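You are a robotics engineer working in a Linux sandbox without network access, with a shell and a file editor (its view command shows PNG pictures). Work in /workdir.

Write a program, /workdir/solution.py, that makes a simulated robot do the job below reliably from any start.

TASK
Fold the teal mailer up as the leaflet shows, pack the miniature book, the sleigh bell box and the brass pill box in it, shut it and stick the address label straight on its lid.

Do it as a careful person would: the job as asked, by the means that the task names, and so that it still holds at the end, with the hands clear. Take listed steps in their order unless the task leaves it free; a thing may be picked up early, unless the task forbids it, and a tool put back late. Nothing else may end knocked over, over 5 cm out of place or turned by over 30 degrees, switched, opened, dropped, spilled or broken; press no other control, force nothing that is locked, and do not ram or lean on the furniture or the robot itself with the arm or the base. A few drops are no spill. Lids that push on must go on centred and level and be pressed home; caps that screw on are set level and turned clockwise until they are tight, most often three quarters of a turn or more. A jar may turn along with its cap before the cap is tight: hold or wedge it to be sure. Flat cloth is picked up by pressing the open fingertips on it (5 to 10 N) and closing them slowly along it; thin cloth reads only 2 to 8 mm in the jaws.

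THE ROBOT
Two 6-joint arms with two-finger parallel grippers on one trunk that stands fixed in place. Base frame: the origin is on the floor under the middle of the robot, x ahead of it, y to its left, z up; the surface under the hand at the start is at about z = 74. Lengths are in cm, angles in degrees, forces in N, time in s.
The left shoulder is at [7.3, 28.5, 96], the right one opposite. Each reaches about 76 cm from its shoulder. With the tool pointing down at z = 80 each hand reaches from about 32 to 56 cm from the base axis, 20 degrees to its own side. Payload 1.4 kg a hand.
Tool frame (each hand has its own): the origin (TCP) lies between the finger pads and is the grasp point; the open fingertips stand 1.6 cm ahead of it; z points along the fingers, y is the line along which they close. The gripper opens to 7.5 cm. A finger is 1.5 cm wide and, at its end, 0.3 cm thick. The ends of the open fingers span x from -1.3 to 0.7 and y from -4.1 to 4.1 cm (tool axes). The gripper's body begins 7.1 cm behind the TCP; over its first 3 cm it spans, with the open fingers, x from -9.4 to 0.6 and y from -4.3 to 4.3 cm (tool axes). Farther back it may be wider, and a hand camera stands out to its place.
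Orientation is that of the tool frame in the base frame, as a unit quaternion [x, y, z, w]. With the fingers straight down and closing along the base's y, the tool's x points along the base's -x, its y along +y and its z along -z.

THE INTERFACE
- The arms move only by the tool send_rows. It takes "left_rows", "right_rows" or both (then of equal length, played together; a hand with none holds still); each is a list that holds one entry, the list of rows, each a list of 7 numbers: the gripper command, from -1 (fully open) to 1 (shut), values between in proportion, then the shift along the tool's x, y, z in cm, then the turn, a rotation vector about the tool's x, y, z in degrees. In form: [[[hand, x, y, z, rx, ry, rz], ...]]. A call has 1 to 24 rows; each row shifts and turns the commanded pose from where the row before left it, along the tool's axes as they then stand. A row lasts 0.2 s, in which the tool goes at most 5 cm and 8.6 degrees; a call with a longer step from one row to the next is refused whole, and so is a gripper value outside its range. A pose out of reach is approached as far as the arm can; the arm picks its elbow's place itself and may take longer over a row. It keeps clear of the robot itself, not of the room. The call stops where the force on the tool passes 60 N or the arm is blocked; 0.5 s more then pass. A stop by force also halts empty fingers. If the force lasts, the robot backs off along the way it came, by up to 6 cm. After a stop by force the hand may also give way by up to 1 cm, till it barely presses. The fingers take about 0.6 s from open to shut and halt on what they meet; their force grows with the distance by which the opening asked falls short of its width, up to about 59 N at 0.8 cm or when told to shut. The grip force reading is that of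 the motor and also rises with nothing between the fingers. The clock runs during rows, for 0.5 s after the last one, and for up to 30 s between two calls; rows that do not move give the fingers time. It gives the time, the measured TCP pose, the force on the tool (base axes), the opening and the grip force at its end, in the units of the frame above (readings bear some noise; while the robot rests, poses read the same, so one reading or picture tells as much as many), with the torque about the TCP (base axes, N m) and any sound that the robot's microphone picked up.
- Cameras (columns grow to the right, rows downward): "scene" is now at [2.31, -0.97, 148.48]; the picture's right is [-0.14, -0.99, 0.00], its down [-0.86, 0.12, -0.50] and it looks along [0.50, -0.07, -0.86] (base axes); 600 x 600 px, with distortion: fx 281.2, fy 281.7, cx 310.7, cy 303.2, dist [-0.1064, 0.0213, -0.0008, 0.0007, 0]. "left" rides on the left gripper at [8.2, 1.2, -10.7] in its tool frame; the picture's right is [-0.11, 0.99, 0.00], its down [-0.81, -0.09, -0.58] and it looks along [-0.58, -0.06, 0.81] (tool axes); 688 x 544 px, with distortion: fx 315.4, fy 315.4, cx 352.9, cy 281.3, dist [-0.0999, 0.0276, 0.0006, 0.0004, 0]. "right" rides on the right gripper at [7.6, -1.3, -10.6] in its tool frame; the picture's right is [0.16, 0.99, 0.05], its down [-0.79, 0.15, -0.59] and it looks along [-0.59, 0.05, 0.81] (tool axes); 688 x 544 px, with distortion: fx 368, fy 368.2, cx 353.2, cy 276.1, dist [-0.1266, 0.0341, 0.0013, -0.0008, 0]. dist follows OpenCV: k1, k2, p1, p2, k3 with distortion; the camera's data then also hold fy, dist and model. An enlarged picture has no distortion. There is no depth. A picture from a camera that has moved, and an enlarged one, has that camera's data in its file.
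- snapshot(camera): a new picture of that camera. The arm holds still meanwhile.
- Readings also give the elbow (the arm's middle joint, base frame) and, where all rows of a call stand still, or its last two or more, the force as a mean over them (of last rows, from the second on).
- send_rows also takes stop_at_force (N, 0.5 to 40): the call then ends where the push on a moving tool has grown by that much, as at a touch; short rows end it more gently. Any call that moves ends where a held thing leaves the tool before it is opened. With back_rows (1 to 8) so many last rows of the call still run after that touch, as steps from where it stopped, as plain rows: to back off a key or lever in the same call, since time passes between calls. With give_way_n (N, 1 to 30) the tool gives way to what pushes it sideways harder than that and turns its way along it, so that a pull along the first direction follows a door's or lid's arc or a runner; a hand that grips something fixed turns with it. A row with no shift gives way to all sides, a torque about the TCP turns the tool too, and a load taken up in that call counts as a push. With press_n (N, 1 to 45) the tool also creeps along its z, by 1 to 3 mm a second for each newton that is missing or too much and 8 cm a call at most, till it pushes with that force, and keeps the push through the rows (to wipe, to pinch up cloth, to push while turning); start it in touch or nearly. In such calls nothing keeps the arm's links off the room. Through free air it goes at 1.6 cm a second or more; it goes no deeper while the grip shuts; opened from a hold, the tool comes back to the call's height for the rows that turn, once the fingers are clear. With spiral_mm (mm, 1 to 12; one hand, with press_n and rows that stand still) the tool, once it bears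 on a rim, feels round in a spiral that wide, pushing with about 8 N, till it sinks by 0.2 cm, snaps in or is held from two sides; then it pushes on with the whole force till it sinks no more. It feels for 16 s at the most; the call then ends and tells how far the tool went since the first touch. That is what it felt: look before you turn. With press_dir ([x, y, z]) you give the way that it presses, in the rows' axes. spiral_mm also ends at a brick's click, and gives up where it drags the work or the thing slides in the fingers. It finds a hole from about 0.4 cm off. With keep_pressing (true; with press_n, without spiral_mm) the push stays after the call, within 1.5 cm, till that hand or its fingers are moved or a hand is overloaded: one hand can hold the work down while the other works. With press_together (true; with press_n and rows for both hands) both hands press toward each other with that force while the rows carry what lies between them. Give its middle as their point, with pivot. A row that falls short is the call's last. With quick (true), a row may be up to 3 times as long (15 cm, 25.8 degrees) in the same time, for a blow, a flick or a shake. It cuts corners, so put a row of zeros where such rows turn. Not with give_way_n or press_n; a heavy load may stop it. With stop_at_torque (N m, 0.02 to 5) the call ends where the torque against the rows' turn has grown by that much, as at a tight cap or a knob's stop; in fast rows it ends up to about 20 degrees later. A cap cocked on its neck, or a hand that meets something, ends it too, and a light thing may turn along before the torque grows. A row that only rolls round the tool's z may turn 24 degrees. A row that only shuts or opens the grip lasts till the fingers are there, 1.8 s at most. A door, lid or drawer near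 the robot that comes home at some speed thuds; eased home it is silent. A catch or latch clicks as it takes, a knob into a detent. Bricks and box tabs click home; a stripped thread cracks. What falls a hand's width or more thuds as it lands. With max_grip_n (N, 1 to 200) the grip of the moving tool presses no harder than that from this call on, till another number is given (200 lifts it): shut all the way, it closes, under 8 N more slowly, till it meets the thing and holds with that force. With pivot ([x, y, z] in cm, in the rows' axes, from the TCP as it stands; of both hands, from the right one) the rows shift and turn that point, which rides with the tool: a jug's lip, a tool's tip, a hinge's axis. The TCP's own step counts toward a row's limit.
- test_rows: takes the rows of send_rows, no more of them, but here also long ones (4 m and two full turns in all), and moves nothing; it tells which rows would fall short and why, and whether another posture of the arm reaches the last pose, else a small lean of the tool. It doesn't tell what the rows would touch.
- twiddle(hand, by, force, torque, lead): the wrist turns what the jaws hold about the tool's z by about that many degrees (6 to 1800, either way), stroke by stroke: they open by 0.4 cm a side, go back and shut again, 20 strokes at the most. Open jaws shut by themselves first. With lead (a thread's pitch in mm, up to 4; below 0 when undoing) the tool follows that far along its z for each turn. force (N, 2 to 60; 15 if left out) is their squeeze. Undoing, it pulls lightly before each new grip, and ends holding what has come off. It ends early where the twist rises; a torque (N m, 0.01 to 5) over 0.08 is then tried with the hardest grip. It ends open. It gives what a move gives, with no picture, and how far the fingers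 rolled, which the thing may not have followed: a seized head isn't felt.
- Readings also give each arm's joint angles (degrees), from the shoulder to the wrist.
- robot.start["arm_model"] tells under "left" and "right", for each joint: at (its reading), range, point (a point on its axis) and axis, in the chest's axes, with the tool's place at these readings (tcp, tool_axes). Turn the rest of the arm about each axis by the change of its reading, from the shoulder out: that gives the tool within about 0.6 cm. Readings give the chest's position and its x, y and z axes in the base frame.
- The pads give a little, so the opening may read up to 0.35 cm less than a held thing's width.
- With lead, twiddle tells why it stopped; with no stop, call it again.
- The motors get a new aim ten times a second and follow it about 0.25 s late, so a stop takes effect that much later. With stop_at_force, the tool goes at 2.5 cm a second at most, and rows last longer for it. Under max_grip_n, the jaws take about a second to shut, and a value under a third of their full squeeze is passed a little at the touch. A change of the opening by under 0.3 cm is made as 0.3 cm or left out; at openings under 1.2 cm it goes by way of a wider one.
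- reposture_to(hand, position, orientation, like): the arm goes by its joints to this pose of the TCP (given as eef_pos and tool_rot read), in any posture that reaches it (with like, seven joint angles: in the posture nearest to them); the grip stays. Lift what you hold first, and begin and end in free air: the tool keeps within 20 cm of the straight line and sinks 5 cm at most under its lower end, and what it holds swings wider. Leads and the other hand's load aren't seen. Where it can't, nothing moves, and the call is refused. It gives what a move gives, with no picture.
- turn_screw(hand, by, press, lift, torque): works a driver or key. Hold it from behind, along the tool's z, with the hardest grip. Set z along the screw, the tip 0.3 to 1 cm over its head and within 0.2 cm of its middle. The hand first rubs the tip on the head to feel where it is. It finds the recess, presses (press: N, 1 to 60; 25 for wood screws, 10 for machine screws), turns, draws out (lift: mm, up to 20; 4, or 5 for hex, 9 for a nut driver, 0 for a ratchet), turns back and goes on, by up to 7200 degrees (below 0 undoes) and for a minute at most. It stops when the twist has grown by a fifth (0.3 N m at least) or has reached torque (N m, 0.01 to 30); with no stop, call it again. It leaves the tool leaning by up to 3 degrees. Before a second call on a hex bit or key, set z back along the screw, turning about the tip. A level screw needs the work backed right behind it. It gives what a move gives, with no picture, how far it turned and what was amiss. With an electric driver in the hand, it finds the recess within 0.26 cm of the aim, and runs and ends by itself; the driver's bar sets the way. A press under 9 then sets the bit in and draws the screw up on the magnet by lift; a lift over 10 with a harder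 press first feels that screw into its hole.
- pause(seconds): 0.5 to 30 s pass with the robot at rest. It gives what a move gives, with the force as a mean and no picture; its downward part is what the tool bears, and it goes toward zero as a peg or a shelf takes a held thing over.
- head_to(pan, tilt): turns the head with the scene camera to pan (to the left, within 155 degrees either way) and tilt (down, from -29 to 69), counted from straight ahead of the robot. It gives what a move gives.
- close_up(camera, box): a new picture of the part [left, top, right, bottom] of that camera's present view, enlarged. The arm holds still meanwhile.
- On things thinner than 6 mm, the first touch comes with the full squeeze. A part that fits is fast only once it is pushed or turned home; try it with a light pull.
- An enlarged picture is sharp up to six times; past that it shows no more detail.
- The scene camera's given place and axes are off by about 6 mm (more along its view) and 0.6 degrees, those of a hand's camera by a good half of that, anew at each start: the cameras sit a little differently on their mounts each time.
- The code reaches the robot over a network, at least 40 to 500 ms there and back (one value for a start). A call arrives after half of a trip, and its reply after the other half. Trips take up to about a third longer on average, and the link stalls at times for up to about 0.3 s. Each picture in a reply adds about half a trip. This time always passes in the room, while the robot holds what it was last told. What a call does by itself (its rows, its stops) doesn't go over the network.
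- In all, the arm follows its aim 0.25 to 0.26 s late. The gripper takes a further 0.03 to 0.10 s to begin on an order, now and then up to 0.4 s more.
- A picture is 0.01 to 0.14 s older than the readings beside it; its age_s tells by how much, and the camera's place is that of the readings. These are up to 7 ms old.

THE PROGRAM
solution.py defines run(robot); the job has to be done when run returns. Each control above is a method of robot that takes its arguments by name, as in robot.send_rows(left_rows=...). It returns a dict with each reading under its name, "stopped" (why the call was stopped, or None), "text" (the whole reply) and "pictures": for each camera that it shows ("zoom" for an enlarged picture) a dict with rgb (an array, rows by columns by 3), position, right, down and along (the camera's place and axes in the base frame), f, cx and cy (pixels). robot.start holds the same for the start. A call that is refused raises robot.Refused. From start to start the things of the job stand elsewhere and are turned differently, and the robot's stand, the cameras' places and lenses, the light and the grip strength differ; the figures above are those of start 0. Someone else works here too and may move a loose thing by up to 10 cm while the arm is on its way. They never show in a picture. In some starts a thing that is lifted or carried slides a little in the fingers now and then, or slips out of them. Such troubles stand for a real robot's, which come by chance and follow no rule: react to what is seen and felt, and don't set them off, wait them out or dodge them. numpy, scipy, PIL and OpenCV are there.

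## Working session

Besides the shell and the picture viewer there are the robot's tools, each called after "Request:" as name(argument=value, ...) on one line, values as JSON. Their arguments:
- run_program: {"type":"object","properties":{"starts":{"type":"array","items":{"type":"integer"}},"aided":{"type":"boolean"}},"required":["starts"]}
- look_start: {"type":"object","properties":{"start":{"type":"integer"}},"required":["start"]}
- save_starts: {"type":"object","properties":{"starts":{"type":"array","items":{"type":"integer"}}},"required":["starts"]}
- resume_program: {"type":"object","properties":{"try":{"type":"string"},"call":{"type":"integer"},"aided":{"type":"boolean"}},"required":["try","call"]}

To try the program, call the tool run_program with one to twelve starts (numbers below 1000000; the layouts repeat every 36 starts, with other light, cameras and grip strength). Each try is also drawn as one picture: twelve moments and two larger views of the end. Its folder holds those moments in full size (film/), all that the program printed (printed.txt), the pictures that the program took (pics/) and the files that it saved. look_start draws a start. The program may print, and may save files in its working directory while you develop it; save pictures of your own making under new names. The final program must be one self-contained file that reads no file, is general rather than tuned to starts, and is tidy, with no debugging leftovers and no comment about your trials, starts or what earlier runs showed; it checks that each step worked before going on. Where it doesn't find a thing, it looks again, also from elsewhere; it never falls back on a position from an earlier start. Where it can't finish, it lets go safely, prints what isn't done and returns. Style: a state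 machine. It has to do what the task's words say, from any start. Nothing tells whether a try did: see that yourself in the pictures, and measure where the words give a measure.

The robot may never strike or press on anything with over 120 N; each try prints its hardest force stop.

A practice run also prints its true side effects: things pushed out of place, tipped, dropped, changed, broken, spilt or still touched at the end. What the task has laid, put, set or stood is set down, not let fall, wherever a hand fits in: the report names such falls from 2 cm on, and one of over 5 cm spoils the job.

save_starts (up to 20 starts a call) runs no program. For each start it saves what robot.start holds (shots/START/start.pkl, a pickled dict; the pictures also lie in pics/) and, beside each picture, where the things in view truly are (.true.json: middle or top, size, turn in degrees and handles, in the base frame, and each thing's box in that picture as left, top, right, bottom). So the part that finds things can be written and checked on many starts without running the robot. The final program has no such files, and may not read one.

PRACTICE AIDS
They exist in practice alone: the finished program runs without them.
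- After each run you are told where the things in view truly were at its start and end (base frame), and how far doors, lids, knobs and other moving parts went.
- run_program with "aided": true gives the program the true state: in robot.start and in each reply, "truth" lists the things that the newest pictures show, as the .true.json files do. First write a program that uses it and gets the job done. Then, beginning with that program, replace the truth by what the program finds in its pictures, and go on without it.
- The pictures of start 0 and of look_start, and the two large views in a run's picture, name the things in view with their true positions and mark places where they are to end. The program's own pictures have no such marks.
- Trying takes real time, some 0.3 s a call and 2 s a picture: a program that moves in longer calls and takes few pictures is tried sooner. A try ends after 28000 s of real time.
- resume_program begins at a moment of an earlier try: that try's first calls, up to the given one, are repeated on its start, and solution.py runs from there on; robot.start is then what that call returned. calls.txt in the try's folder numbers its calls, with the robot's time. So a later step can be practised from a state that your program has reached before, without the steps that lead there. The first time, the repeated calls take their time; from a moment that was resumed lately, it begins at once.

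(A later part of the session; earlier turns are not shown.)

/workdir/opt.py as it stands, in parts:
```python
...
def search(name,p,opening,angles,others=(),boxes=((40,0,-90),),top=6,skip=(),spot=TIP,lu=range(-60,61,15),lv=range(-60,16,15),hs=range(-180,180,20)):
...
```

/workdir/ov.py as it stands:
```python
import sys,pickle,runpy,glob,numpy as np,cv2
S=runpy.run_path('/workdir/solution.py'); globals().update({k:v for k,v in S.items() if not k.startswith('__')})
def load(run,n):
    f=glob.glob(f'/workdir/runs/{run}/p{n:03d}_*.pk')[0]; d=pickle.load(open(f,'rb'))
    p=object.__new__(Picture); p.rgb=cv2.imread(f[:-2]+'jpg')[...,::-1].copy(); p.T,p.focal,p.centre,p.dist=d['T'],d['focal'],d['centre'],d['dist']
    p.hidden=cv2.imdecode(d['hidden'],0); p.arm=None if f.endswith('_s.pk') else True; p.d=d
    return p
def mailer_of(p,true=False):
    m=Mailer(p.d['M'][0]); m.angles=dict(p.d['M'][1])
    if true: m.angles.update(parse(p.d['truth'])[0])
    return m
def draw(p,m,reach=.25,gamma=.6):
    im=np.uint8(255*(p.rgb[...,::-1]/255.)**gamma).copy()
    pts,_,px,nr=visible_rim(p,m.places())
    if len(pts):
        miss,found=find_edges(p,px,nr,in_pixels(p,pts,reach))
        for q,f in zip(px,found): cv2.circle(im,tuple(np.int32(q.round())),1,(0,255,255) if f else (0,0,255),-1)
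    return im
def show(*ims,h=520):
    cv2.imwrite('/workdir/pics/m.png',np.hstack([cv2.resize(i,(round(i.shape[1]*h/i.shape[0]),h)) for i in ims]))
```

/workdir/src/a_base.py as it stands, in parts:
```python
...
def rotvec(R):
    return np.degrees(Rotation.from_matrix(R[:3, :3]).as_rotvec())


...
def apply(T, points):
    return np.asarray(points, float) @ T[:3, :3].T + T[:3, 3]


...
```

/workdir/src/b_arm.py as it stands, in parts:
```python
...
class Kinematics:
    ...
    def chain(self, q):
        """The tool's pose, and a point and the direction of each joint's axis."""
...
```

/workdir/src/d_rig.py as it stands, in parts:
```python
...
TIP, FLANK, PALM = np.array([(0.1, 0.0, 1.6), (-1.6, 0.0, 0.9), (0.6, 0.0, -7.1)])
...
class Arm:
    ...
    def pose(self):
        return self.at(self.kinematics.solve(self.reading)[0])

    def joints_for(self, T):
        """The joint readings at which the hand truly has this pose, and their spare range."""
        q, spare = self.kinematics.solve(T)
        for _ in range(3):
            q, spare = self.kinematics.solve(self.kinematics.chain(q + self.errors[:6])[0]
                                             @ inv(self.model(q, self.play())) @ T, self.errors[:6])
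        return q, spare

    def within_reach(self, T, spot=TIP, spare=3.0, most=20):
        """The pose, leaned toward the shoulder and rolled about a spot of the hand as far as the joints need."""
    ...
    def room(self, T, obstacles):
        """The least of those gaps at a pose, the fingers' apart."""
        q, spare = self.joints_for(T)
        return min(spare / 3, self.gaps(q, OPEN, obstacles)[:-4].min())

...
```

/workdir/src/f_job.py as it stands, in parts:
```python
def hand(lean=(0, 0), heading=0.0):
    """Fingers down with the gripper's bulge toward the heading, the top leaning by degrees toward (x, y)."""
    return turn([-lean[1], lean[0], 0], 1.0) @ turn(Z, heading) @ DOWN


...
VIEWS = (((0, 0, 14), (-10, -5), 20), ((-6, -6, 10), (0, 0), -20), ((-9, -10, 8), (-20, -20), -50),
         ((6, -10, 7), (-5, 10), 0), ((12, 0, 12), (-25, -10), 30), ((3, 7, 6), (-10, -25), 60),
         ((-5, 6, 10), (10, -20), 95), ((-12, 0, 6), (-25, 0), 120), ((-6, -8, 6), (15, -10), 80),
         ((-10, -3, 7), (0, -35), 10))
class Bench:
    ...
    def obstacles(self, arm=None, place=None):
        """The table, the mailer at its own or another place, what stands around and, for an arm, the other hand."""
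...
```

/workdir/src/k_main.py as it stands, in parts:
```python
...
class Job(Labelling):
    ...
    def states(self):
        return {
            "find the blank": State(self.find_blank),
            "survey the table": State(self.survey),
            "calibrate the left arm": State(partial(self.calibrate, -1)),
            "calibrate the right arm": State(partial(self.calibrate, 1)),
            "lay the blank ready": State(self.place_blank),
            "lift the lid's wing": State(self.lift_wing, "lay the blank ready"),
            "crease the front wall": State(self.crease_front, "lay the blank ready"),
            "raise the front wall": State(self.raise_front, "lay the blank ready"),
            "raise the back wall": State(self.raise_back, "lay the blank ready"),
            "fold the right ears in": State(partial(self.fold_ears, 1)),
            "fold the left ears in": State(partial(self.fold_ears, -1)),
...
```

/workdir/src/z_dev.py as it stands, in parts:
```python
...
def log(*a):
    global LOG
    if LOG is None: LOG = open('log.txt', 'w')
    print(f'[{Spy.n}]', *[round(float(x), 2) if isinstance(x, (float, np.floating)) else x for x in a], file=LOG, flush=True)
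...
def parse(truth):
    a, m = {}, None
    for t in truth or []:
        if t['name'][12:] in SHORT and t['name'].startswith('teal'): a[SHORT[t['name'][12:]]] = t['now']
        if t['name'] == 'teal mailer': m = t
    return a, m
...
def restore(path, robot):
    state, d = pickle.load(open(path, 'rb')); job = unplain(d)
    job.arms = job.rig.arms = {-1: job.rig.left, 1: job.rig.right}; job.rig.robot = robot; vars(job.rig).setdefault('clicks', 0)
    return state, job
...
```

```bash
cd /workdir; cat > wings.py <<'E'
import sys,re,glob,pickle,math
from ov import parse
for run in sys.argv[1:]:
  for d in sorted(glob.glob(f'runs/{run}_start*')):
    out=d[5:]; seen=0
    for l in open(d+'/log.txt'):
        m=re.match(r'\[(\d+)\] (pry|tipped|78|139|bent|pressed 17|rolling)',l)
        if m:
            f=glob.glob(f'{d}/p{int(m[1]):03d}_s.pk')
            if not f: continue
            a=parse(pickle.load(open(f[0],'rb'))['truth'])[0]
            out+=f" {m[2][:3]}:{a.get(('wing',1),99):.0f}"+(f"(b{a.get('back',0):.0f},l{a.get('lid',99):.0f})" if m[2] in('139','rolling') else '')
            if m[2]=='139': seen=1
            if m[2]=='rolling': break
        elif seen==1 and 'LOOK' in l:
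            seen=2; out+=' seen '+(re.search(r'Wr=-?\d+',l) or ['0'])[0]
    print(out)
E
python3 wings.py 115 111 110
```

```text
115_start0 pry:67 tip:28 78:16 139:-13(b0,l99) seen Wr=6 ben:6 pre:99 rol:6(b0,l99)
115_start1 pry:54 tip:28 78:15 139:-8(b0,l99) seen Wr=6 ben:7 pre:99 rol:6(b0,l99)
115_start10
115_start11 pry:65 tip:28 78:14 139:-16(b0,l99) seen Wr=5 ben:4 pre:99 rol:4(b0,l99)
115_start13 pry:59 tip:27 78:16 139:-12(b0,l99) seen Wr=6 ben:5 pre:99 rol:5(b0,l99)
115_start16 pry:13 pry:48 tip:27 78:15 139:-8(b0,l99) seen Wr=6 ben:6 pre:99 rol:6(b0,l99)
115_start19 pry:55 tip:27 78:15 139:-16(b0,l99) seen Wr=3 ben:3 pre:99 rol:3(b0,l99)
115_start21 pry:10 pry:62 tip:27 78:15 139:-15(b0,l99) seen Wr=4 ben:4 pre:99 rol:4(b0,l99)
115_start25
115_start27 pry:12 pry:62 tip:28 78:21 139:-2(b0,l99) seen Wr=17 ben:17 pre:99 rol:77(b0,l99)
115_start31 pry:10 pry:61 tip:27 78:15 139:-13(b0,l99) seen Wr=5 ben:4 pre:99 rol:4(b0,l99)
115_start5 pry:46 tip:28 78:15 139:-17(b0,l99) seen Wr=4 ben:3 pre:99 rol:3(b0,l99)
111_start30 pry:8 pry:72 tip:29 78:14 139:-18(b0,l99) seen Wr=4 ben:4 rol:4(b0,l99)
111_start34 pry:44 tip:27 78:22 139:-4(b0,l99) seen Wr=8 ben:8 rol:99(b0,l99)
111_start7 pry:56 tip:27 78:16 139:-13(b0,l99) seen Wr=4 ben:3 rol:99(b92,l99)
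111_start9 pry:10 pry:61 tip:27 78:15 139:-15(b0,l99) seen Wr=5 ben:4 rol:4(b0,l99)
110_start20 rol:8(b0,l99)
```

```bash
cd /workdir; cat src/f_job.py
```

```text
def hand(lean=(0, 0), heading=0.0):
    """Fingers down with the gripper's bulge toward the heading, the top leaning by degrees toward (x, y)."""
    return turn([-lean[1], lean[0], 0], 1.0) @ turn(Z, heading) @ DOWN


def tip_at(point, R, spot=TIP):
    """The tool pose that puts a spot of the hand at a point."""
    return pose(R, point - R @ spot)


def polar(size, degrees):
    return size * np.array([math.cos(math.radians(degrees)), math.sin(math.radians(degrees))])


def backed(station, distance):
    """A station drawn back along the fingers."""
    return Station(station.pose @ pose(p=-distance * Z), station.opening)


def raised(station, height):
    return Station(pose(p=height * Z) @ station.pose, station.opening)


TABLE = block((-200, 200), (-200, 200), (-10, 0))
# Where a hand looks at the blank from: shift from its middle, lean and heading, as for the right hand.
VIEWS = (((0, 0, 14), (-10, -5), 20), ((-6, -6, 10), (0, 0), -20), ((-9, -10, 8), (-20, -20), -50),
         ((6, -10, 7), (-5, 10), 0), ((12, 0, 12), (-25, -10), 30), ((3, 7, 6), (-10, -25), 60),
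         ((-5, 6, 10), (10, -20), 95), ((-12, 0, 6), (-25, 0), 120), ((-6, -8, 6), (15, -10), 80),
         ((-10, -3, 7), (0, -35), 10))


class Bench:
    """What the robot knows of its work, and the moves and looks that all steps share."""

    def __init__(self, robot):
        self.rig = Rig(robot)
        self.arms = self.rig.arms
        self.scene = self.mailer = self.label = None
        self.table, self.fixtures, self.attempt = 74.0, {}, 0

    def obstacles(self, arm=None, place=None):
        """The table, the mailer at its own or another place, what stands around and, for an arm, the other hand."""
        boxes = [(pose(p=self.table * Z), TABLE), *self.fixtures.values()]
        if self.mailer:
            place = self.mailer.T if place is None else place
            boxes += zip((place @ T for T in folded(self.mailer.angles).values()), OUTLINES)
        if arm:
            other = self.arms[-arm.side]
            boxes += [(other.aim, block((-10, 1.5), (-5.5, 5.5), (-21, -4))),
                      (other.aim, other.camera_at + block((-8, 3), (-3, 3), (-3, 3)))]
        return Boxes(boxes)

    def swing(self, goals, speed=18.0):
        """Brings hands to their stations or plain poses through free air."""
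        ways = {}
        for arm, goal in goals.items():
            T, grip, _ = goal if isinstance(goal, Station) else Station(goal)
            grip = arm.grip if grip is None else grip
            end, spare = arm.joints_for(arm.within_reach(T))
            if spare < 0.5:
                raise Trouble(f"the {arm.name} hand cannot reach its station (joints {end.round()})")
            ways[arm] = [Station(arm.at(q), grip, np.zeros(3)) for q in arm.way(end, grip, self.obstacles(arm), speed)]
        rows = max(map(len, ways.values()))
        self.rig.follow({arm: way + way[-1:] * (rows - len(way)) for arm, way in ways.items()})

    def rest(self, *arms):
        """Takes hands up and aside, out of the head's view."""
        self.swing({arm: pose(hand((-15, 10 * arm.side)), (28, -47 * arm.side, 103)) for arm in arms})
        for arm in arms:
            if arm.adrift:
                log('anchor', arm.name, arm.reading[:3, 3])
                self.rig.anchor(arm)
                log('anchored', arm.reading[:3, 3])

    def overview(self):
        """An enlarged picture of the mailer from the head."""
        pixels = self.scene.project(np.vstack([*map(apply, self.mailer.places(), OUTLINES)]))
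        middle, half = (pixels.min(0) + pixels.max(0)) / 2, np.ptp(pixels, axis=0).max() / 2 + 18
        return self.rig.picture(box=np.clip([*middle - half, *middle + half], 0, len(self.scene.rgb)))

    def look(self, ranges=(), slide=1.5, arms=()):
        """Measures the mailer's place and angles anew; ranges bound the creases that may have moved."""
        T, angles, results = self.mailer.T, self.mailer.angles, []
        for lost in (False, True):
            self.mailer.T, self.mailer.angles = T, dict(angles)
            if lost:
                search_mailer(self.mailer, self.rig.picture(), 16, range(-48, 49, 8))
            pictures = [self.overview(), *map(self.rig.picture, arms)]
            expected, matched = track_mailer(self.mailer, pictures, slide, dict(ranges))
            log('tipshift', *[self.mailer.T[:3, :3].T @ (apply(p.T @ inv(p.arm.mount()), TIP) - apply(p.arm.pose(), TIP)) for p in pictures[1:]]) if arms else 0
            log('LOOK', self.mailer.T[:2, 3].round(1), round(rotvec(self.mailer.T)[2], 1), fmt({k: self.mailer.angles[k] for k in ranges}, -1), f'{matched.sum()}/{expected.sum():.0f}', *[f'{nm(n)}:{b}/{a:.0f}' for n, a, b in zip(NAMES, expected, matched) if n in ranges and b < .5 * a], '| true', truth_text())
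            results.append((matched.sum() - 0.2 * expected.sum(), self.mailer.T, self.mailer.angles))
            if matched.sum() >= 0.45 * expected.sum():
                return
        merit, self.mailer.T, self.mailer.angles = max(results, key=lambda result: result[0])
        if merit < 0:
            self.mailer.T, self.mailer.angles = T, angles
            raise Trouble("the mailer is lost from sight")

    def turn_head(self, pan, tilt):
        self.rig.take(self.rig.robot.head_to(pan=pan, tilt=tilt))
        self.scene = self.rig.picture()

    def find_blank(self):
        """Finds the flat blank, and by its known shape the table's height and the head camera's aim."""
        self.rest(*self.arms.values())
        self.turn_head(*((0, 62), (20, 55), (-20, 55))[self.attempt % 3])
        mailer = Mailer(pose(p=(42, 0, self.table)))
        if search_mailer(mailer, self.scene, 32, range(0, 360, 8)) < 0.45:
            return False
        self.mailer = mailer
        view = self.overview()
        given = view.T
        expected, matched, _ = fit_mailer(mailer, [view], 3.0, {}, [(1.5, 0.7)], (2.5, 1.5, 0.8, 0.4, 0.2))
        shift = pose(p=given[:3, 3] - view.T[:3, 3])
        mailer.T = shift @ mailer.T
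        log('blank', mailer.T[:3, 3], rotvec(mailer.T)[2], matched.sum(), expected.sum(), truth_text())
        if matched.sum() < 0.4 * expected.sum():
            return False
        self.table, self.rig.scene_mount = mailer.T[2, 3], inv(given) @ shift @ view.T
        return True

    def find_label(self, picture):
        """Finds the label on its feeder in a picture from the head."""
        rough, _ = match_label(picture, pose(p=(42, 28, self.table + FEEDER_HIGH)), 36, 0.4, range(-180, 1, 10))
        self.label, match = match_label(picture, rough, 2, 0.2, [*map(sum, product(range(0, 360, 90), range(-9, 10, 3)))])
        self.fixtures["feeder"] = self.label, np.vstack([FEEDER, LABEL])
        log('label', self.label[:3, 3], rotvec(self.label)[2], match, true_of('address label'))
        return match > 0.33

    def survey(self):
        """Finds what stands around the blank: the label's feeder, the tray and the open carton."""
        if self.attempt:
            self.turn_head(*((12, 58), (-12, 58), (0, 52))[self.attempt % 3])
            self.look()
        self.scene = picture = self.rig.picture()
        tops = [find_thing(picture, thing, pose(p=(42, -30, self.table + 2)), 34, 0.25) for thing in THINGS]
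        middles = [found[0][:2, 3] for found in tops if found]
        if len(middles) < 2:
            return False
        self.fixtures["tray"] = find_tray(picture, pose(p=(*np.mean(middles, 0), self.table)))
        T, match = find_carton(picture, pose(p=(64, 34, self.table)))
        if match > 0.45:
            self.fixtures["carton"] = T, CARTON
        log({k: (T[:2, 3].round(1), round(rotvec(T)[2])) for k, (T, _) in self.fixtures.items()}, match, true_of('order tray'))
        return self.find_label(picture)

    def sight(self, arm, slack=1.5, reaches=()):
        """Refines an arm's calibration by its camera's view of the mailer, whose angles may be off by some degrees."""
        self.rig.wait()
        picture = self.rig.picture(arm)
        expected, matched, spread = fit_mailer(self.mailer, [picture], 0.0, dict.fromkeys(NAMES[1:], slack),
                                               [(2.0, 5.0)], (*reaches, 0.8, 0.4, 0.2, 0.2))
        log(arm.name, int(expected.sum()), matched.sum(), 'miss', picture.T[:3, 3] - (arm.pose() @ arm.mount())[:3, 3]); before = apply(arm.pose(), TIP)
        if matched.sum() > max(80, 0.4 * expected.sum()):
            arm.sightings.append((arm.kinematics.solve(arm.reading)[0], arm.play(), picture.T, spread[-6:, -6:]))
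            arm.calibrate()
            arm.aim = arm.pose()
        log('sight', arm.name, int(expected.sum()), matched.sum(), apply(picture.T @ inv(arm.mount()), TIP) - before, apply(arm.pose(), TIP) - before) if slack else 0
        return picture

    def calibrate(self, s):
        """Looks at the blank from many poses with one hand and fits that arm's errors."""
        arm, pictures, place = self.arms[s], [], self.mailer.T
        arm.sightings, arm.errors, arm.camera_at = [], 0 * arm.errors, arm.given_mount[:3, 3]
        arm.aim, obstacles = arm.pose(), self.obstacles()
        for shift, lean, heading in VIEWS:
            middle = apply(place, (0, 5, 0)) + np.multiply(shift, (1, s, 1))
            views = [arm.within_reach(pose(hand(np.multiply(lean, (1, s)), s * heading * share), middle + extra), TIP, 6, 50)
                     for extra in (0, 4 * X, 5 * Z, 9 * X, 5 * (X + Z + s * Y), 14 * X) for share in (1, 0.6)]
            self.swing({arm: Station(max(views, key=lambda T: min(arm.room(T, obstacles), 3)), OPEN)})
            pictures.append(self.sight(arm, 0.0, (4.0, 3.0, 2.0) * (len(arm.sightings) < 2) + (1.5,)))
        for _ in range(3):
            arm.camera_at = sight_fingertips(arm, pictures)
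            arm.calibrate()
        log(len(arm.sightings), 'camera', arm.camera_at - arm.given_mount[:3, 3], 'zeros', arm.errors[:6].round(1))
        self.rest(arm)
        self.look()
        return len(arm.sightings) >= 6 and apart(place, self.mailer.T)[0] < 0.4
```

```bash
cd /workdir; cat src/d_rig.py
```

```text
class Trouble(Exception):
    """A step of the job cannot be carried out."""


OPEN = 7.5
FRICTION_LAG = np.array([0.14, 0.33, 0.27, 0.2, 0.3, 0.3])
JOINT_STIFFNESS = np.array([78.0, 78.0, 78.0, 11.0, 11.0, 11.0])
TIP, FLANK, PALM = np.array([(0.1, 0.0, 1.6), (-1.6, 0.0, 0.9), (0.6, 0.0, -7.1)])
MID_POSTURE = np.array([0.0, 30.0, 100.0, 35.0, 0.0, 0.0])
# Spreads of an arm's errors: joint zeros, gains and bends, swivel play, link lengths, base, camera aim.
ARM_SPREAD = np.repeat([2.5, 0.25, 0.2, 0.15, 0.23, 0.9, 0.8, 0.3], [6, 6, 6, 1, 4, 3, 3, 3])


def twist(x, centre=np.zeros(3)):
    return pose(p=x[:3]) @ about(centre, x[3:], 1.0)


def block(xs, ys, zs):
    return np.array(list(product(xs, ys, zs)), float)


def between(A, B, share):
    return pose(A[:3, :3] @ turn(rotvec(inv(A) @ B), share), A[:3, 3] + share * (B[:3, 3] - A[:3, 3]))


def apart(A, B):
    return np.linalg.norm(A[:3, 3] - B[:3, 3]), np.linalg.norm(rotvec(inv(A) @ B))


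class Boxes:
    """Obstacles, each given by a frame and the corners that it bounds."""

    def __init__(self, boxes):
        self.frames = np.array([inv(frame) for frame, _ in boxes])
        self.low, self.high = (np.array([[bound(corners, 0)] for _, corners in boxes]) for bound in (np.min, np.max))

    def gaps(self, points):
        """Each point's distance from the nearest box, negative inside."""
        local = points @ self.frames[:, :3, :3].transpose(0, 2, 1) + self.frames[:, None, :3, 3]
        beyond = np.maximum(self.low - local, local - self.high)
        return (np.linalg.norm(np.maximum(beyond, 0), axis=2) + np.minimum(beyond.max(2), 0)).min(0)


CHEST = Boxes([(np.eye(4), block((-12, 15), (-42, 42), (79, 84))),
               *((pose(p=(6, y, 84)), block((-5, 5), (-5, 5), (0, 16))) for y in (-30, 30))])
# Shifts of the hand at the start and at the end of a swing.
DETOURS = sorted(product((0 * Z, 8 * Z, 15 * Z, 8 * X, 8 * Z - 7 * X), repeat=2), key=lambda pair: np.abs(pair).sum())

# A hand's pose, its opening (None keeps it) and the force in newtons that its fingertips exert there.
Station = namedtuple("Station", "pose opening push", defaults=(None, (0.0, 0.0, 0.0)))


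class Arm:
    """An arm's readings and command, and the calibration that links them to the hand's true pose."""

    def __init__(self, start, name):
        self.name, self.side = name, 1 if name == "right" else -1
        self.kinematics = Kinematics(start, name)
        self.read(start)
        self.command, self.grip, self.adrift = self.reading, self.opening, True
        self.given_mount = inv(self.reading) @ Picture(start["pictures"][name]).T
        self.camera_at = self.given_mount[:3, 3]
        self.errors, self.lead = np.zeros(len(ARM_SPREAD)), np.zeros(6)
        self.sightings = []
        self.aim, self.push = self.pose(), np.zeros(3)

    def read(self, reply):
        self.reading = pose(Rotation.from_quat(reply[self.name + "_tool_rot"]).as_matrix(),
                            reply[self.name + "_eef_pos"])
        self.opening = reply[self.name + "_opening"]
        self.force = np.array(reply[self.name + "_contact_force"])

    def mount(self):
        return pose(self.given_mount[:3, :3] @ turn(self.errors[29:], 1.0), self.camera_at)

    def model(self, q, play, slopes=False):
        """The true tool pose at these joint readings, and if asked how it changes with the errors."""
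        e = self.errors
        swing = (q - MID_POSTURE - [35 * self.side, 0, 0, 0, 0, 0]) / [50, 50, 50, 50, 50, 80]
        T, points, axes = self.kinematics.chain(
            q + e[:6] + e[6:12] * swing + e[12:18] * swing ** 2 + np.eye(6)[0] * e[18] * play)
        links = np.diff(points[:5], axis=0) / self.kinematics.lengths[:, None]
        T = twist(e[23:29], points[0]) @ pose(p=e[19:23] @ links) @ T
        if not slopes:
            return T
        camera = T @ self.mount()
        joints = np.c_[np.radians(np.cross(axes, camera[:3, 3] - points)), axes]
        base = np.c_[np.radians(np.cross(np.eye(3), camera[:3, 3] - points[0])), np.eye(3)]
        return T, np.vstack([joints, joints * swing[:, None], joints * swing[:, None] ** 2, joints[0] * play,
                             np.c_[links, 0 * links], np.eye(6)[:3], base,
                             np.c_[np.zeros((3, 3)), camera[:3, :3].T]]).T

    def play(self):
        return self.lead[0] / FRICTION_LAG[0]

    def at(self, q):
        return self.model(q, self.play())

    def pose(self):
        return self.at(self.kinematics.solve(self.reading)[0])

    def joints_for(self, T):
        """The joint readings at which the hand truly has this pose, and their spare range."""
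        q, spare = self.kinematics.solve(T)
        for _ in range(3):
            q, spare = self.kinematics.solve(self.kinematics.chain(q + self.errors[:6])[0]
                                             @ inv(self.model(q, self.play())) @ T, self.errors[:6])
        return q, spare

    def within_reach(self, T, spot=TIP, spare=3.0, most=20):
        """The pose, leaned toward the shoulder and rolled about a spot of the hand as far as the joints need."""
        point = apply(T, spot)
        axis = unit(np.cross(point - self.kinematics.base, Z))
        for lean in range(most):
            option = about(point, axis, lean) @ T
            q, left = self.joints_for(option)
            excess = abs(q[5]) + spare + 0.5 - self.kinematics.range[5, 1]
            if 0 < excess < 15:
                option = option @ about(spot, Z, -excess * np.sign(q[5]))
                left = self.joints_for(option)[1]
            if left >= spare:
                return option
        return T

    def give(self, q, spot=TIP):
        """By how many degrees each joint yields to a newton at a spot of the hand, along each axis."""
        T, points, axes = self.kinematics.chain(q)
        return np.degrees(np.cross(axes, apply(T, spot) - points) / 100 / JOINT_STIFFNESS[:, None])

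    def pushing(self):
        """The force that the fingertips exert, from how far the joints lag behind their command."""
        q, wanted = (self.kinematics.solve(T)[0] for T in (self.reading, self.command))
        return np.linalg.lstsq(self.give(q), wanted - self.lead - q, rcond=None)[0]

    def solids(self):
        """Convex hulls around the arm; the first five, the gripper, show in its own camera."""
        T, half = self.pose(), self.opening / 2
        parts = [block((-9.7, 0.9), (-4.6, 4.6), (-10.5, -6.8))]
        for s in (-1, 1):
            parts += [np.vstack([block((-0.6, 0.8), (half - 0.15, half + 0.45), (1.75,)),
                                 block((-6.5, 0.9), (half - 0.15, half + 2.2), (-4.4,))]) * [1, s, 1],
                      block((-9.6, 0.9), (half - 0.15, half + 2.4), (-7, -4.2)) * [1, s, 1]]
        parts += [block((-8, -1), (-3.5, 3.5), (-20, -10)),
                  np.vstack([block((-1, 0), (-1.2, 1.2), (-13, -10)),
                             self.camera_at + block((-2, 3), (-2.3, 2.3), (-3.5, 1))])]
        joints, cube = self.kinematics.chain(self.kinematics.solve(T)[0])[1], block(*[(-4, 4)] * 3)
        return [apply(T, part) for part in parts] + [np.vstack([a + cube, b + cube])
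                                                     for a, b in zip(joints[1:4], joints[2:5])]

    def gaps(self, q, opening, obstacles):
        """About how many cm a posture keeps from the joints' ends, and each part from the chest and obstacles."""
        def balls(T, joints):
            return np.vstack([joints[2:5], (joints[2] + joints[3]) / 2, apply(T, parts)])

        parts = np.vstack([self.camera_at, block((-8, -4.4, -1), (-3.5, 3.5), (-8,)),
                           *(block((x,), (-opening / 2, opening / 2), (z,)) for x, z in ((-1.5, -3), (0, 1)))])
        radii = np.repeat([4, 2, 0.6], [4, 9, 2])
        true = balls(self.at(q), self.kinematics.chain(q + self.errors[:6])[1])
        chest = np.minimum(CHEST.gaps(true), CHEST.gaps(balls(*self.kinematics.chain(q)[:2]))) - 1.5
        nearest = np.minimum(obstacles.gaps(true), chest)
        return np.r_[((self.kinematics.range - q[:, None]) * [-1, 1]).min() / 3, nearest - radii]

    def room(self, T, obstacles):
        """The least of those gaps at a pose, the fingers' apart."""
        q, spare = self.joints_for(T)
        return min(spare / 3, self.gaps(q, OPEN, obstacles)[:-4].min())

    def camera_room(self, station):
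        """How far the camera keeps from the chest in the pose that is commanded to get a station's push."""
        q = self.joints_for(station.pose)[0]
        return CHEST.gaps(apply(self.kinematics.chain(q + self.give(q) @ station.push)[0], [self.camera_at]))[0] - 4

    def way(self, end, opening, obstacles, speed):
        """Postures, a row apart, that lead to an end posture directly or else by the freest detour."""
        start, best = self.joints_for(self.aim)[0], None
        wanted = np.minimum(np.minimum(self.gaps(start, opening, obstacles), self.gaps(end, opening, obstacles)), 2.5)
        for first, last in DETOURS:
            marks = [start, *(self.joints_for(pose(p=shift) @ self.at(q))[0]
                              for shift, q in ((first, start), (last, end)) if np.any(shift)), end]
            postures = []
            for a, b in zip(marks, marks[1:]):
                poses = [self.at(q) for q in np.linspace(a, b, 5)]
                rows = 4 * max(max(np.divide(apart(A, B), (0.2 * speed, 7.6))) for A, B in zip(poses, poses[1:]))
                postures += [*np.linspace(a, b, max(1, math.ceil(rows)) + 1)[1:]]
            lack = max((wanted - self.gaps(q, opening, obstacles)).max() for q in postures)
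            if best is None or lack < best[0] - 0.3:
                best = lack, postures
            if best[0] < 0.6:
                break
        log('way', self.name, best[0], first, last) if best[0] > .6 else 0
        return best[1]

    def calibrate(self):
        """Fits the errors to the camera poses that were measured against the mailer."""
        for _ in range(5):
            H, g = np.diag(ARM_SPREAD ** -2.0), -self.errors / ARM_SPREAD ** 2
            for q, play, seen, spread in self.sightings:
                T, J = self.model(q, play, slopes=True)
                camera = T @ self.mount()
                miss = np.r_[seen[:3, 3] - camera[:3, 3], rotvec(seen @ inv(camera))]
                weight = np.linalg.inv(spread + 0.08 ** 2 * np.eye(6))
                H, g = H + J.T @ weight @ J, g + J.T @ weight @ miss
            self.errors = self.errors + np.linalg.solve(H, g)


class Rig:
    """Moves the hands along paths of true poses and takes pictures."""

    def __init__(self, robot):
        self.robot = robot
        self.left, self.right = (Arm(robot.start, name) for name in HANDS)
        self.arms = {-1: self.left, 1: self.right}
        self.scene_mount = np.eye(4)
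        self.clicks = 0

    def take(self, reply):
        for arm in self.arms.values():
            arm.read(reply)
        self.clicks += reply["text"].count("click")
        return reply

    def wait(self, seconds=0.5):
        self.take(self.robot.pause(seconds=seconds))

    def move(self, paths, speed=10.0, bearing=TIP, **options):
        """Leads hands through their stations or plain poses, all in step; bearing is the spot that pushes."""
        tracks = {arm: [Station(arm.aim, arm.grip, arm.push)] for arm in paths}
        for stations in zip(*paths.values()):
            legs = {}
            for arm, station in zip(paths, stations):
                start, (T, opening, push) = tracks[arm][-1], station if isinstance(station, tuple) else Station(station)
                legs[arm] = (start, Station(T, start.opening if opening is None else opening, np.array(push, float)))
            rows = max(max(np.divide((*apart(a.pose, b.pose), np.linalg.norm(a.push - b.push)),
                                     (0.2 * speed, min(7.0, 2.5 + 0.5 * speed), 2.5))) for a, b in legs.values())
            rows = max(1, math.ceil(rows - 0.02))
            for arm, (a, b) in legs.items():
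                tracks[arm] += [Station(between(a.pose, b.pose, share), a.opening + share * (b.opening - a.opening),
                                        a.push + share * (b.push - a.push)) for share in np.arange(1, rows + 1) / rows]
        return self.follow({arm: track[1:] for arm, track in tracks.items()}, bearing, **options)

    def follow(self, tracks, bearing=TIP, **options):
        tracks = {arm: [Station(arm.within_reach(T), *rest) for T, *rest in track] for arm, track in tracks.items()}
        joints = {arm: [arm.joints_for(T) for T, _, _ in [Station(arm.aim)] + track] for arm, track in tracks.items()}
        for arm, postures in joints.items():
            worst = min(postures[1:], key=lambda posture: posture[1])
            if worst[1] < 0.5:
                raise Trouble(f"the {arm.name} hand cannot reach along its path (joints {worst[0].round()})")
        first = 0
        while first < len(next(iter(tracks.values()))):
            rows = {arm.name + "_rows": [[self.row(arm, track[k], joints[arm][k][0], joints[arm][k + 1][0], bearing)
                                          for k in range(first, min(first + 24, len(track)))]]
                    for arm, track in tracks.items()}
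            reply = self.take(self.robot.send_rows(**rows, **options))
            let_go = re.search(r"row (\d+).*held thing left", reply["text"])
            first += int(let_go[1]) if let_go else 24
            if reply["stopped"] or "out of reach" in reply["text"]:
                for arm in tracks:
                    arm.command, arm.adrift = arm.reading, True
                    if not let_go:
                        arm.aim, arm.push = arm.pose(), np.zeros(3)
                if not let_go:
                    raise Trouble(f"a move was cut short ({reply['stopped'] or 'out of reach'})")

    def anchor(self, arm):
        """Gives a resting arm its commanded pose anew, since a stopped call leaves that pose in doubt."""
        self.take(self.robot.reposture_to(hand=arm.name, position=arm.command[:3, 3].tolist(),
                                          orientation=Rotation.from_matrix(arm.command[:3, :3]).as_quat().tolist()))
        arm.adrift = False

    @staticmethod
    def row(arm, station, before, after, bearing):
        """The row for one step; each joint's command leads by what friction and the push hold it back."""
        arm.aim, arm.grip, arm.push = station
        arm.lead = np.clip(arm.lead + after - before, -FRICTION_LAG, FRICTION_LAG)
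        command = arm.kinematics.chain(after + arm.lead + arm.give(after, bearing) @ arm.push)[0]
        step = inv(arm.command) @ command
        shift, spin = step[:3, 3], rotvec(step)
        share = 1 / max(1.0, np.linalg.norm(shift) / 4.9, np.linalg.norm(spin) / 8.5)
        arm.command = arm.command @ pose(turn(spin, share), shift * share)
        return [float(v) for v in (np.clip(1 - 2 * arm.grip / OPEN, -1, 1), *shift * share, *spin * share)]

    def picture(self, arm=None, box=None):
        """A picture from a hand's camera or the head's, with the camera's calibrated pose."""
        name = arm.name if arm else "scene"
        if box is None:
            picture = Picture(self.robot.snapshot(camera=name)["pictures"][name])
        else:
            picture = Picture(self.robot.close_up(camera=name, box=[int(v) for v in box])["pictures"]["zoom"])
        picture.arm = arm
        if arm:
            arm.reading = picture.T @ inv(arm.given_mount)
            picture.T = arm.pose() @ arm.mount()
        else:
            picture.T = picture.T @ self.scene_mount
        for other in self.arms.values():
            picture.hide(other.solids()[:5] if other is arm else other.solids())
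        return picture
```

```bash
cd /workdir; sed -n 31p runs/115_start10/calls.txt | cut -c1-300; ls runs/115_start10 | head -30 | tr '\n' ' '; cat > t.py <<'E'
from ov import *
for run,ck,s in (('115_start10',None,-1),('115_start25',None,1)):
    cks=sorted(glob.glob(f'runs/{run}/ck*.pkl'))
    for c in cks:
        st,job=restore(c,None)
        if 'calibrate the '+('left' if s<0 else 'right') in st: break
    print(run,c,st,job.mailer.T[:3,3],rotvec(job.mailer.T)[2])
    arm=job.arms[s]; place=job.mailer.T; obstacles=job.obstacles()
    for f in sorted(glob.glob(f'runs/{run}/p*_{arm.name[0]}.pk'))[:10]:
        d=pickle.load(open(f,'rb')); T=d['hands'][s][0]; print(f[-9:],T[:3,3],apply(T,arm.camera_at))
    st,job=restore(cks[cks.index(c)+1],None); arm=job.arms[s]; print(arm.errors[:6])
    for k,(shift, lean, heading) in enumerate(VIEWS):
        middle = apply(place, (0, 5, 0)) + np.multiply(shift, (1, s, 1))
        views = [arm.within_reach(pose(hand(np.multiply(lean, (1, s)), s * heading * share), middle + extra), TIP, 6, 50)
                     for extra in (0, 4 * X, 5 * Z, 9 * X, 5 * (X + Z + s * Y), 14 * X) for share in (1, 0.6)]
        T=max(views, key=lambda T: min(arm.room(T, obstacles), 3)); q=arm.joints_for(T)[0]; C,j,_=arm.kinematics.chain(q)
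        if k>5: print(k,q.round(),round(arm.room(T,obstacles),1),'tcp',C[:3,3].round(),'cam',apply(C,arm.camera_at).round(),'joints',j[2:5].round().tolist())
E
python3 t.py
```

```text
31 39.0 s send_rows
calls.txt ck007.pkl ck009.pkl ck036.pkl ck063.pkl ck090.pkl film film.png log.txt p005_s.jpg p005_s.pk p006_s.jpg p006_s.pk p008_s.jpg p008_s.pk p012_l.jpg p012_l.pk p015_l.jpg p015_l.pk p018_l.jpg p018_l.pk p021_l.jpg p021_l.pk p024_l.jpg p024_l.pk p027_l.jpg p027_l.pk p030_l.jpg p030_l.pk p039_l.jpg 115_start10 runs/115_start10/ck009.pkl calibrate the left arm [27.04 -8.6  73.91] -93.51287740964838
p012_l.pk [32.11 -8.95 87.94] [22.93 -4.1  96.47]
p015_l.pk [26.17 -2.99 83.96] [17.89 -4.66 94.41]
p018_l.pk [27.07  1.18 81.97] [17.26 -1.1  90.86]
p021_l.pk [38.07  1.3  81.01] [28.79  0.79 90.71]
p024_l.pk [44.25 -8.77 85.75] [33.98 -2.14 91.32]
p027_l.pk [ 34.83 -15.96  79.79] [30.35 -4.51 85.22]
p030_l.pk [ 27.   -14.77  83.82] [30.45 -3.53 90.33]
p039_l.pk [32.09 -8.83 88.1 ] [22.9  -3.94 96.6 ]
p042_l.pk [26.08 -2.92 83.91] [17.77 -4.6  94.34]
p045_l.pk [27.08  1.22 81.96] [17.28 -1.03 90.87]
[ 0.74  0.7  -0.09 -0.37  2.63 -0.25]
6 [-61.  54.  57.  56.  18.  32.] 9.3 tcp [ 27. -15.  84.] cam [31. -4. 91.] joints [[17.0, 10.0, 112.0], [29.0, -12.0, 109.0], [30.0, -14.0, 101.0]]
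7 [-79.  41.  79.  54. -25.  -5.] 3.4 tcp [20. -9. 86.] cam [14. -1. 95.] joints [[10.0, 11.0, 116.0], [14.0, -13.0, 109.0], [14.0, -13.0, 101.0]]
8 [-52.  42.  91.  50.  18.  29.] 7.5 tcp [26. -1. 80.] cam [29.  9. 89.] joints [[18.0, 15.0, 116.0], [32.0, -3.0, 104.0], [31.0, -3.0, 96.0]]
9 [-52.  19. 121.  12.  20. -48.] 5.3 tcp [23. -6. 86.] cam [15.  2. 93.] joints [[12.0, 22.0, 121.0], [25.0, 6.0, 106.0], [27.0, 3.0, 100.0]]
115_start25 runs/115_start25/ck042.pkl calibrate the right arm [31.03  1.86 73.37] -87.43754227784758
p045_r.pk [35.98  2.21 87.24] [26.2  -2.35 96.07]
p048_r.pk [29.93 -3.79 83.25] [21.45 -1.44 94.07]
p051_r.pk [26.97 -7.89 81.34] [17.19 -5.24 90.92]
p054_r.pk [42.13 -7.9  80.45] [32.41 -6.87 90.4 ]
p057_r.pk [48.    2.03 85.31] [37.12 -4.48 91.1 ]
p060_r.pk [38.89  9.09 79.15] [33.73 -2.53 84.87]
p063_r.pk [30.92  8.28 83.2 ] [34.03 -3.54 89.9 ]
p072_r.pk [35.69  2.06 87.42] [25.93 -2.46 96.29]
p075_r.pk [30.04 -4.02 83.33] [21.54 -1.64 94.12]
p078_r.pk [26.98 -8.04 81.27] [17.19 -5.4  90.84]
[-0.33  1.17 -0.06  1.43  0.77 -0.86]
6 [ 54.  42.  80.  46. -22. -38.] 11.3 tcp [29.  9. 84.] cam [32. -3. 90.] joints [[17.0, -14.0, 116.0], [31.0, 5.0, 108.0], [32.0, 7.0, 101.0]]
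7 [ 73.  28. 103.  39.  22.   1.] 3.4 tcp [22.  3. 85.] cam [16. -6. 93.] joints [[10.0, -16.0, 119.0], [16.0, 5.0, 108.0], [17.0, 6.0, 101.0]]
8 [ 43.  36. 102.  45. -19. -37.] 9.7 tcp [29. -5. 79.] cam [ 30. -16.  88.] joints [[19.0, -18.0, 117.0], [34.0, -4.0, 103.0], [34.0, -4.0, 96.0]]
9 [ 37.  26. 125.   5. -29.  33.] 3.1 tcp [29. -0. 81.] cam [20. -8. 88.] joints [[17.0, -22.0, 120.0], [31.0, -11.0, 101.0], [33.0, -10.0, 95.0]]
```

```bash
cd /workdir; cat src/i_lid.py; ./ly 115_start11 585 724 200 | grep -vE "tipshift|pin before" | cut -c1-140
```

```text
class Closing(Packing):
    """Folds the lid's wings and tuck flap and shuts the lid with all three inside."""

    def pin_wall(self, s):
        """Holds the box down by the top of a side wall, clear of the lid's wing."""
        if self.arms[s].push[2] >= 0:
            self.pin(self.arms[s], (9.3 * s, -2, HIGH + CARD), sided(s, 35, -19, 61))

    def fold_wing(self, s):
        arm, wing = self.arms[s], ("wing", s)

        def facing(azimuth):
            return turn(Z, -s * azimuth) @ sided(s, 55, 0, 180)

        def gripping(angle, opening=0.0):
            return self.station(crease.at(angle, 2.6), facing(angle), opening)

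        def on(angle, gap=0.0, force=0.0):
            return self.station(crease.at(angle, 4.4, -0.5 - gap), facing(np.interp(angle, (50, 160), (20, 70))), 0.0,
                                force * crease.out(angle + 90))

        self.look({"lid": (-20, 50), wing: (-20, 130)})
        if self.mailer.angles[wing] > 90:
            return True
        crease = Crease(wing, self.mailer.angles, 17.9)
        self.pin_wall(-s)
        if self.mailer.angles[wing] < 40:
            self.swing({arm: backed(gripping(5, 3.0), 7)})
            self.work(arm, [gripping(5, 3.0)], 6)
            if self.shut(arm, [gripping(5)], 30) < 0.1:
                raise Trouble("the fingers miss the lid's wing")
            self.work(arm, [gripping(angle) for angle in range(15, 96, 10)], 5)
            self.work(arm, [gripping(70), gripping(60, 2.5), gripping(60, 2.5), backed(gripping(60, 2.5), 6)], 6)
        else:
            self.swing({arm: backed(on(35, 1), 4)})
        self.work(arm, [backed(on(35, 1), 4), on(35, 1), on(50)], 8)
        self.work(arm, [on(angle, force=np.interp(angle, (60, 160), (0.5, 2.5))) for angle in np.linspace(65, 165, 7)], 4)
        self.peek('over', arm)
        self.rig.wait(3)
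        self.work(arm, [on(angle) for angle in (140, 110, 80)] + [backed(on(70), 6)], 7)
        self.mailer.angles[wing] = 95
        self.withdraw(s, -s)
        self.look({"lid": (-20, 50), wing: (0, 130)})
        return self.mailer.angles[wing] > 86

    def fold_tuck(self):
        arm = self.rig.right

        def gripping(lid, tuck, opening=0.0):
            place = folded({**self.mailer.angles, "lid": lid, "tuck": tuck})["tuck"]
            return self.station(apply(place, (3.0, TUCK_Y + 2.8, CARD / 2)),
                                place[:3, :3] @ pointing(turn(Z, -15) @ Y, -X), opening)

        self.look({"tuck": (-10, 110)})
        lid, tuck = self.mailer.angles["lid"], self.mailer.angles["tuck"] + 10
        if tuck > 50:
            return True
        self.pin_wall(-1)
        self.swing({arm: backed(gripping(lid, tuck, OPEN), 6)})
        self.work(arm, [gripping(lid, tuck, OPEN)], 6)
        if self.shut(arm, [gripping(lid, tuck)], 35) < 0.1:
            raise Trouble("the fingers miss the tuck flap")
        self.work(arm, [gripping(lid - 0.13 * angle, angle) for angle in np.linspace(tuck + 10, 95, 9)], 5)
        self.peek('bent', arm)
        self.rig.wait(2)
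        self.work(arm, [gripping(lid - 7, 75), gripping(lid, 55), *[gripping(lid, 55, 3.0)] * 2, backed(gripping(lid, 55, 3.0), 7)], 6)
        self.mailer.angles["tuck"] = 52
        self.withdraw(1)
        self.look({"tuck": (-10, 110)})
        return self.mailer.angles["tuck"] > 35

    def lower_lid(self):
        arm, crease = self.rig.right, Crease("lid", self.mailer.angles, np.clip(self.mailer.T[1, 3] - 4, -6, 2))

        def on(angle, force=0.0):
            return self.station(crease.at(angle, 9.6, -0.15), sided(1, 28, -8), 0.0, force * crease.out(angle + 90), TIP_CORNER * [1, 0, 1])

        start = self.mailer.angles["lid"] - 8
        self.pin_wall(-1)
        self.swing({arm: raised(on(start), 6)})
        self.work(arm, [on(start)], 6)
        self.work(arm, [on(angle, 2.5) for angle in np.linspace(start + 12, 68, 6)], 3)
        self.peek('lowered', arm)
        self.work(arm, [on(50), on(35), raised(on(30), 6)], 6)
        self.mailer.angles["lid"] = 35
        self.withdraw(1)
        self.look({"lid": (0, 60)})
        return self.mailer.angles["lid"] > 22

    def close_lid(self):
        arm = self.rig.right

        def astride(lid, tuck, force=0.0):
            """One fingertip on the tuck flap, the other just over the lid."""
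            places = folded({**self.mailer.angles, "lid": lid, "tuck": tuck})
            rear, front = apply(places["lid"], (-4.5, TUCK_Y - 2.2, -0.3)), apply(places["tuck"], (-4.5, TUCK_Y + 3.6, 0))
            slope = math.degrees(math.atan2(rear[2] - front[2], rear[1] - front[1]))
            R, opening = turn(X, max(slope, 0)) @ sided(1, 28, 0, 180), np.linalg.norm(rear - front)
            return self.station(front, R, opening, force * places["tuck"][:3, :3] @ (0, 0.4, 1), fingertip(R, -Y, opening))

        def pressing(lid, lean, opening, force):
            R = turn(X, lean) @ sided(1, 28, 0, 180)
            point = apply(folded({**self.mailer.angles, "lid": lid})["lid"], (-4.5, TUCK_Y - 2.2, 0))
            return self.station(point, R, opening, -force * Z, fingertip(R, Y, opening))

        lid, tuck = self.mailer.angles["lid"], self.mailer.angles["tuck"]
        self.pin_wall(-1)
        self.swing({arm: raised(astride(lid, tuck), 5)})
        self.work(arm, [raised(astride(lid, tuck), 1)], 5)
        self.work(arm, [astride(lid, tuck), astride(52, tuck + 5, 1.3)], 3)
        self.steer(arm, [*(astride(53, angle, force) for angle, force in np.linspace((tuck + 15, 2.2), (112, 4), 5)),
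                         astride(55, 113, 4), astride(62, 113, 4), astride(68, 111, 4), *[astride(71, 108, 3.5)] * 2], 2)
        if (arm.pose() - arm.aim)[2, 3] > 0.9:
            self.work(arm, [astride(53, 108, 2), astride(48, 65), raised(astride(48, 60), 5)], 3)
            self.mailer.angles["tuck"] = 58
            self.withdraw(1)
            self.look({"lid": (20, 60)})
            return False
        self.steer(arm, [pressing(74, 42, 4.0, 3), pressing(77, 30, 4.5, 3.5), pressing(82, 15, 5, 4), pressing(90, 8, 5, 5)], 1.5)
        self.work(arm, [pressing(93, 8, 5, 9)], 2)
        self.peek('shut', arm)
        self.rig.wait(3)
        self.work(arm, [raised(pressing(90, 8, 5, 0), 6)], 5)
        self.mailer.angles.update({"lid": 90, "tuck": 90, ("wing", 1): 92, ("wing", -1): 92})
        self.withdraw(-1)
        return self.is_shut()

    def is_shut(self):
        """Sights along the top of the box from its side: no teal may show above the walls."""
        arm = self.rig.right
        self.swing({arm: self.station((13.5, -2, 5), sided(1, 45, 0, 180), OPEN)})
        self.rig.wait()
        picture = self.rig.picture(arm)
        spots = apply(self.mailer.T, block((WING_X,), np.linspace(-4, 0, 9), (HIGH + CARD + 0.9,)))
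        teal = sample(teal_of(picture), picture.project(spots)[None])[..., 1] > 0.22
        log('teal above', teal.mean(), truth_text())
        self.withdraw(1)
        if teal.mean() > 0.3:
            self.mailer.angles["tuck"] = 60
            self.look({"lid": (20, 62)})
        return teal.mean() <= 0.3
[585] shut 2.83 0.56
[586] shut 0.56 0.24
[587] shut 0.24 0.24
[592] STATE fold the right wing 
[593] LOOK [40.4 5.3] -88.6 lid=-0 Wr=4 340/416 @40.4,5.1,-89
[597] sight left 346 303 [0.04 0.17 0.04] [0.01 0.02 -0. ]
[601] pinned | [-9.3 -2.7 5.7] [0.2 0.3 -25.9] 0.0
[605] shut 0.24 0.24
[610] over lid=-5 Wr=160 @40.4,5.0,-90 | [4.6 4.8 12.8] [-0.7 2.8 -0.4] 0.0
[616] LOOK [40.3 5.3] -89.1 lid=-2 Wr=93 343/451 lid:3/27 @40.4,5.0,-89
[617] STATE fold the left wing 
[618] LOOK [40.3 5.3] -89.2 lid=-2 Wl=1 344/455 lid:3/27 @40.4,5.0,-89
[622] sight right 406 339 [0.04 -0.23 0.14] [0.06 -0.13 0.08]
[626] pinned | [9.8 -2.7 5.3] [-0.7 0.2 -25.6] 0.0
[630] shut 0.24 0.24
[635] over lid=-5 Wl=164 Wr=92 @40.4,5.2,-88 | [-4.4 5.1 13. ] [0.6 2.8 -0.7] 0.0
[641] LOOK [40.3 5.5] -88.2 lid=-0 Wl=96 339/445 lid:6/23 @40.3,5.2,-88
[642] STATE fold the tuck flap 
[643] LOOK [40.3 5.4] -88.2 tuck=4 338/445 @40.3,5.2,-88
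[647] sight left 404 350 [0.05 0.2 -0.01] [0. 0.01 0. ]
[651] pinned | [-9.3 -2.4 5.7] [0.2 0.3 -25.7] 0.0
[655] shut 0.24 0.24
[657] bent lid=-5 tuck=88 Wl=95 Wr=92 @40.5,5.1,-88 | [2.8 5.6 18.1] [0.2 0.3 1.7] 0.24
[661] LOOK [40.4 5.4] -88.0 tuck=53 345/513 @40.5,5.1,-88
[662] STATE lower the lid 
[666] lowered lid=68 tuck=49 Wl=95 Wr=92 @40.5,5.1,-88 | [1.5 -2.7 10.2] [-1.5 0. -3.1] 0.0
[669] LOOK [40.4 5.5] -88.1 lid=43 288/415 @40.5,5.1,-88
[670] STATE shut the lid 
[675] steer [-0.4 -0.1 -0.3] lid=59 tuck=56 Wl=95 Wr=92 @40.5,5.1,-88 | [-4.5 -4.8 11.2] [-0.2 1.8 -2.1] 5.21
[677] steer [-0.3 -0.1 -0.3] lid=59 tuck=66 Wl=95 Wr=92 @40.5,5.1,-88 | [-4.4 -4.5 10.9] [-0.7 3.4 -2.6] 4.93
[679] steer [-0.1 -0.1 -0.2] lid=59 tuck=81 Wl=95 Wr=92 @40.5,5.1,-88 | [-4.4 -4. 10.8] [-1.3 4.7 -2.5] 4.65
[681] steer [0.2 -0.1 0.1] lid=58 tuck=93 Wl=95 Wr=92 @40.5,5.1,-88 | [-4.4 -3.4 10.9] [-1.7 6.2 -2.7] 4.38
[683] steer [0.7 -0.1 0.6] lid=54 tuck=110 Wl=95 Wr=92 @40.5,5.1,-88 | [-4.3 -2.6 11.4] [-2.5 7.3 -2.8] 4.09
[685] steer [1.1 0.1 1.2] lid=49 tuck=115 Wl=95 Wr=92 @40.5,5.1,-88 | [-4.6 -2.2 11.6] [-2.8 6.5 -2.7] 4.09
[687] steer [1.1 0.3 1.5] lid=53 tuck=118 Wl=95 Wr=92 @40.5,5.1,-88 | [-4.8 -2.6 10.8] [-2.5 4.9 -2. ] 4.09
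[689] steer [1. 0.4 1.5] lid=59 tuck=117 Wl=95 Wr=92 @40.5,5.1,-88 | [-4.9 -3. 9.9] [-1.9 3.7 -1. ] 4.09
[691] steer [0.7 0.6 1.5] lid=61 tuck=116 Wl=95 Wr=92 @40.5,5.1,-88 | [-5.1 -3.5 9.4] [-1.8 3. -1.3] 4.09
[693] steer [0.6 0.6 1.4] lid=62 tuck=115 Wl=95 Wr=92 @40.5,5.1,-88 | [-5.1 -3.6 9.2] [-1.8 2.7 -1.6] 4.09
[696] LOOK [40.4 5.5] -88.0 lid=48 258/367 @40.5,5.1,-88
[697] STATE shut the lid 1
[702] steer [-2.1 0.2 -0.1] lid=64 tuck=68 Wl=95 Wr=92 @40.6,5.1,-88 | [-4.8 -6.5 11.3] [-0.9 5.6 -4.9] 5.08
[704] steer [0.6 0.1 -0. ] lid=55 tuck=86 Wl=95 Wr=92 @40.6,5.1,-88 | [-4.5 -3.5 11.2] [-0.4 3.5 -3.3] 4.79
[706] steer [0.6 0. 0. ] lid=55 tuck=95 Wl=95 Wr=92 @40.6,5.1,-88 | [-4.5 -3.2 11. ] [0.1 3.7 -2.5] 4.51
[708] steer [0.6 -0.2 0.1] lid=54 tuck=103 Wl=95 Wr=92 @40.6,5.1,-88 | [-4.3 -3. 11. ] [-0.1 4.2 -2.3] 4.23
[710] steer [0.7 -0.4 0.4] lid=52 tuck=112 Wl=95 Wr=92 @40.6,5.1,-88 | [-4. -2.6 11.1] [-0.8 5.1 -2.3] 3.92
[712] steer [0.8 -0.4 0.7] lid=52 tuck=114 Wl=95 Wr=92 @40.6,5.1,-88 | [-4.1 -2.5 11.1] [-1.8 5.6 -2.6] 3.92
[714] steer [1. -0.3 1.1] lid=56 tuck=117 Wl=95 Wr=92 @40.6,5.1,-88 | [-4.1 -2.8 10.4] [-2.2 5.5 -2.3] 3.95
[716] steer [1. -0.1 1.3] lid=60 tuck=118 Wl=95 Wr=92 @40.6,5.1,-88 | [-4.3 -3.1 9.6] [-2.5 4.7 -1.9] 3.95
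[718] steer [0.8 0.2 1.2] lid=63 tuck=117 Wl=95 Wr=92 @40.6,5.1,-88 | [-4.6 -3.5 9. ] [-2.6 3.7 -1.9] 3.95
[720] steer [0.7 0.2 1. ] lid=64 tuck=116 Wl=95 Wr=92 @40.6,5.1,-88 | [-4.6 -3.6 8.9] [-2.3 2.9 -2. ] 3.95
[723] LOOK [40.5 5.5] -87.8 lid=48 259/359 @40.6,5.1,-88
[724] STATE shut the lid 2
```

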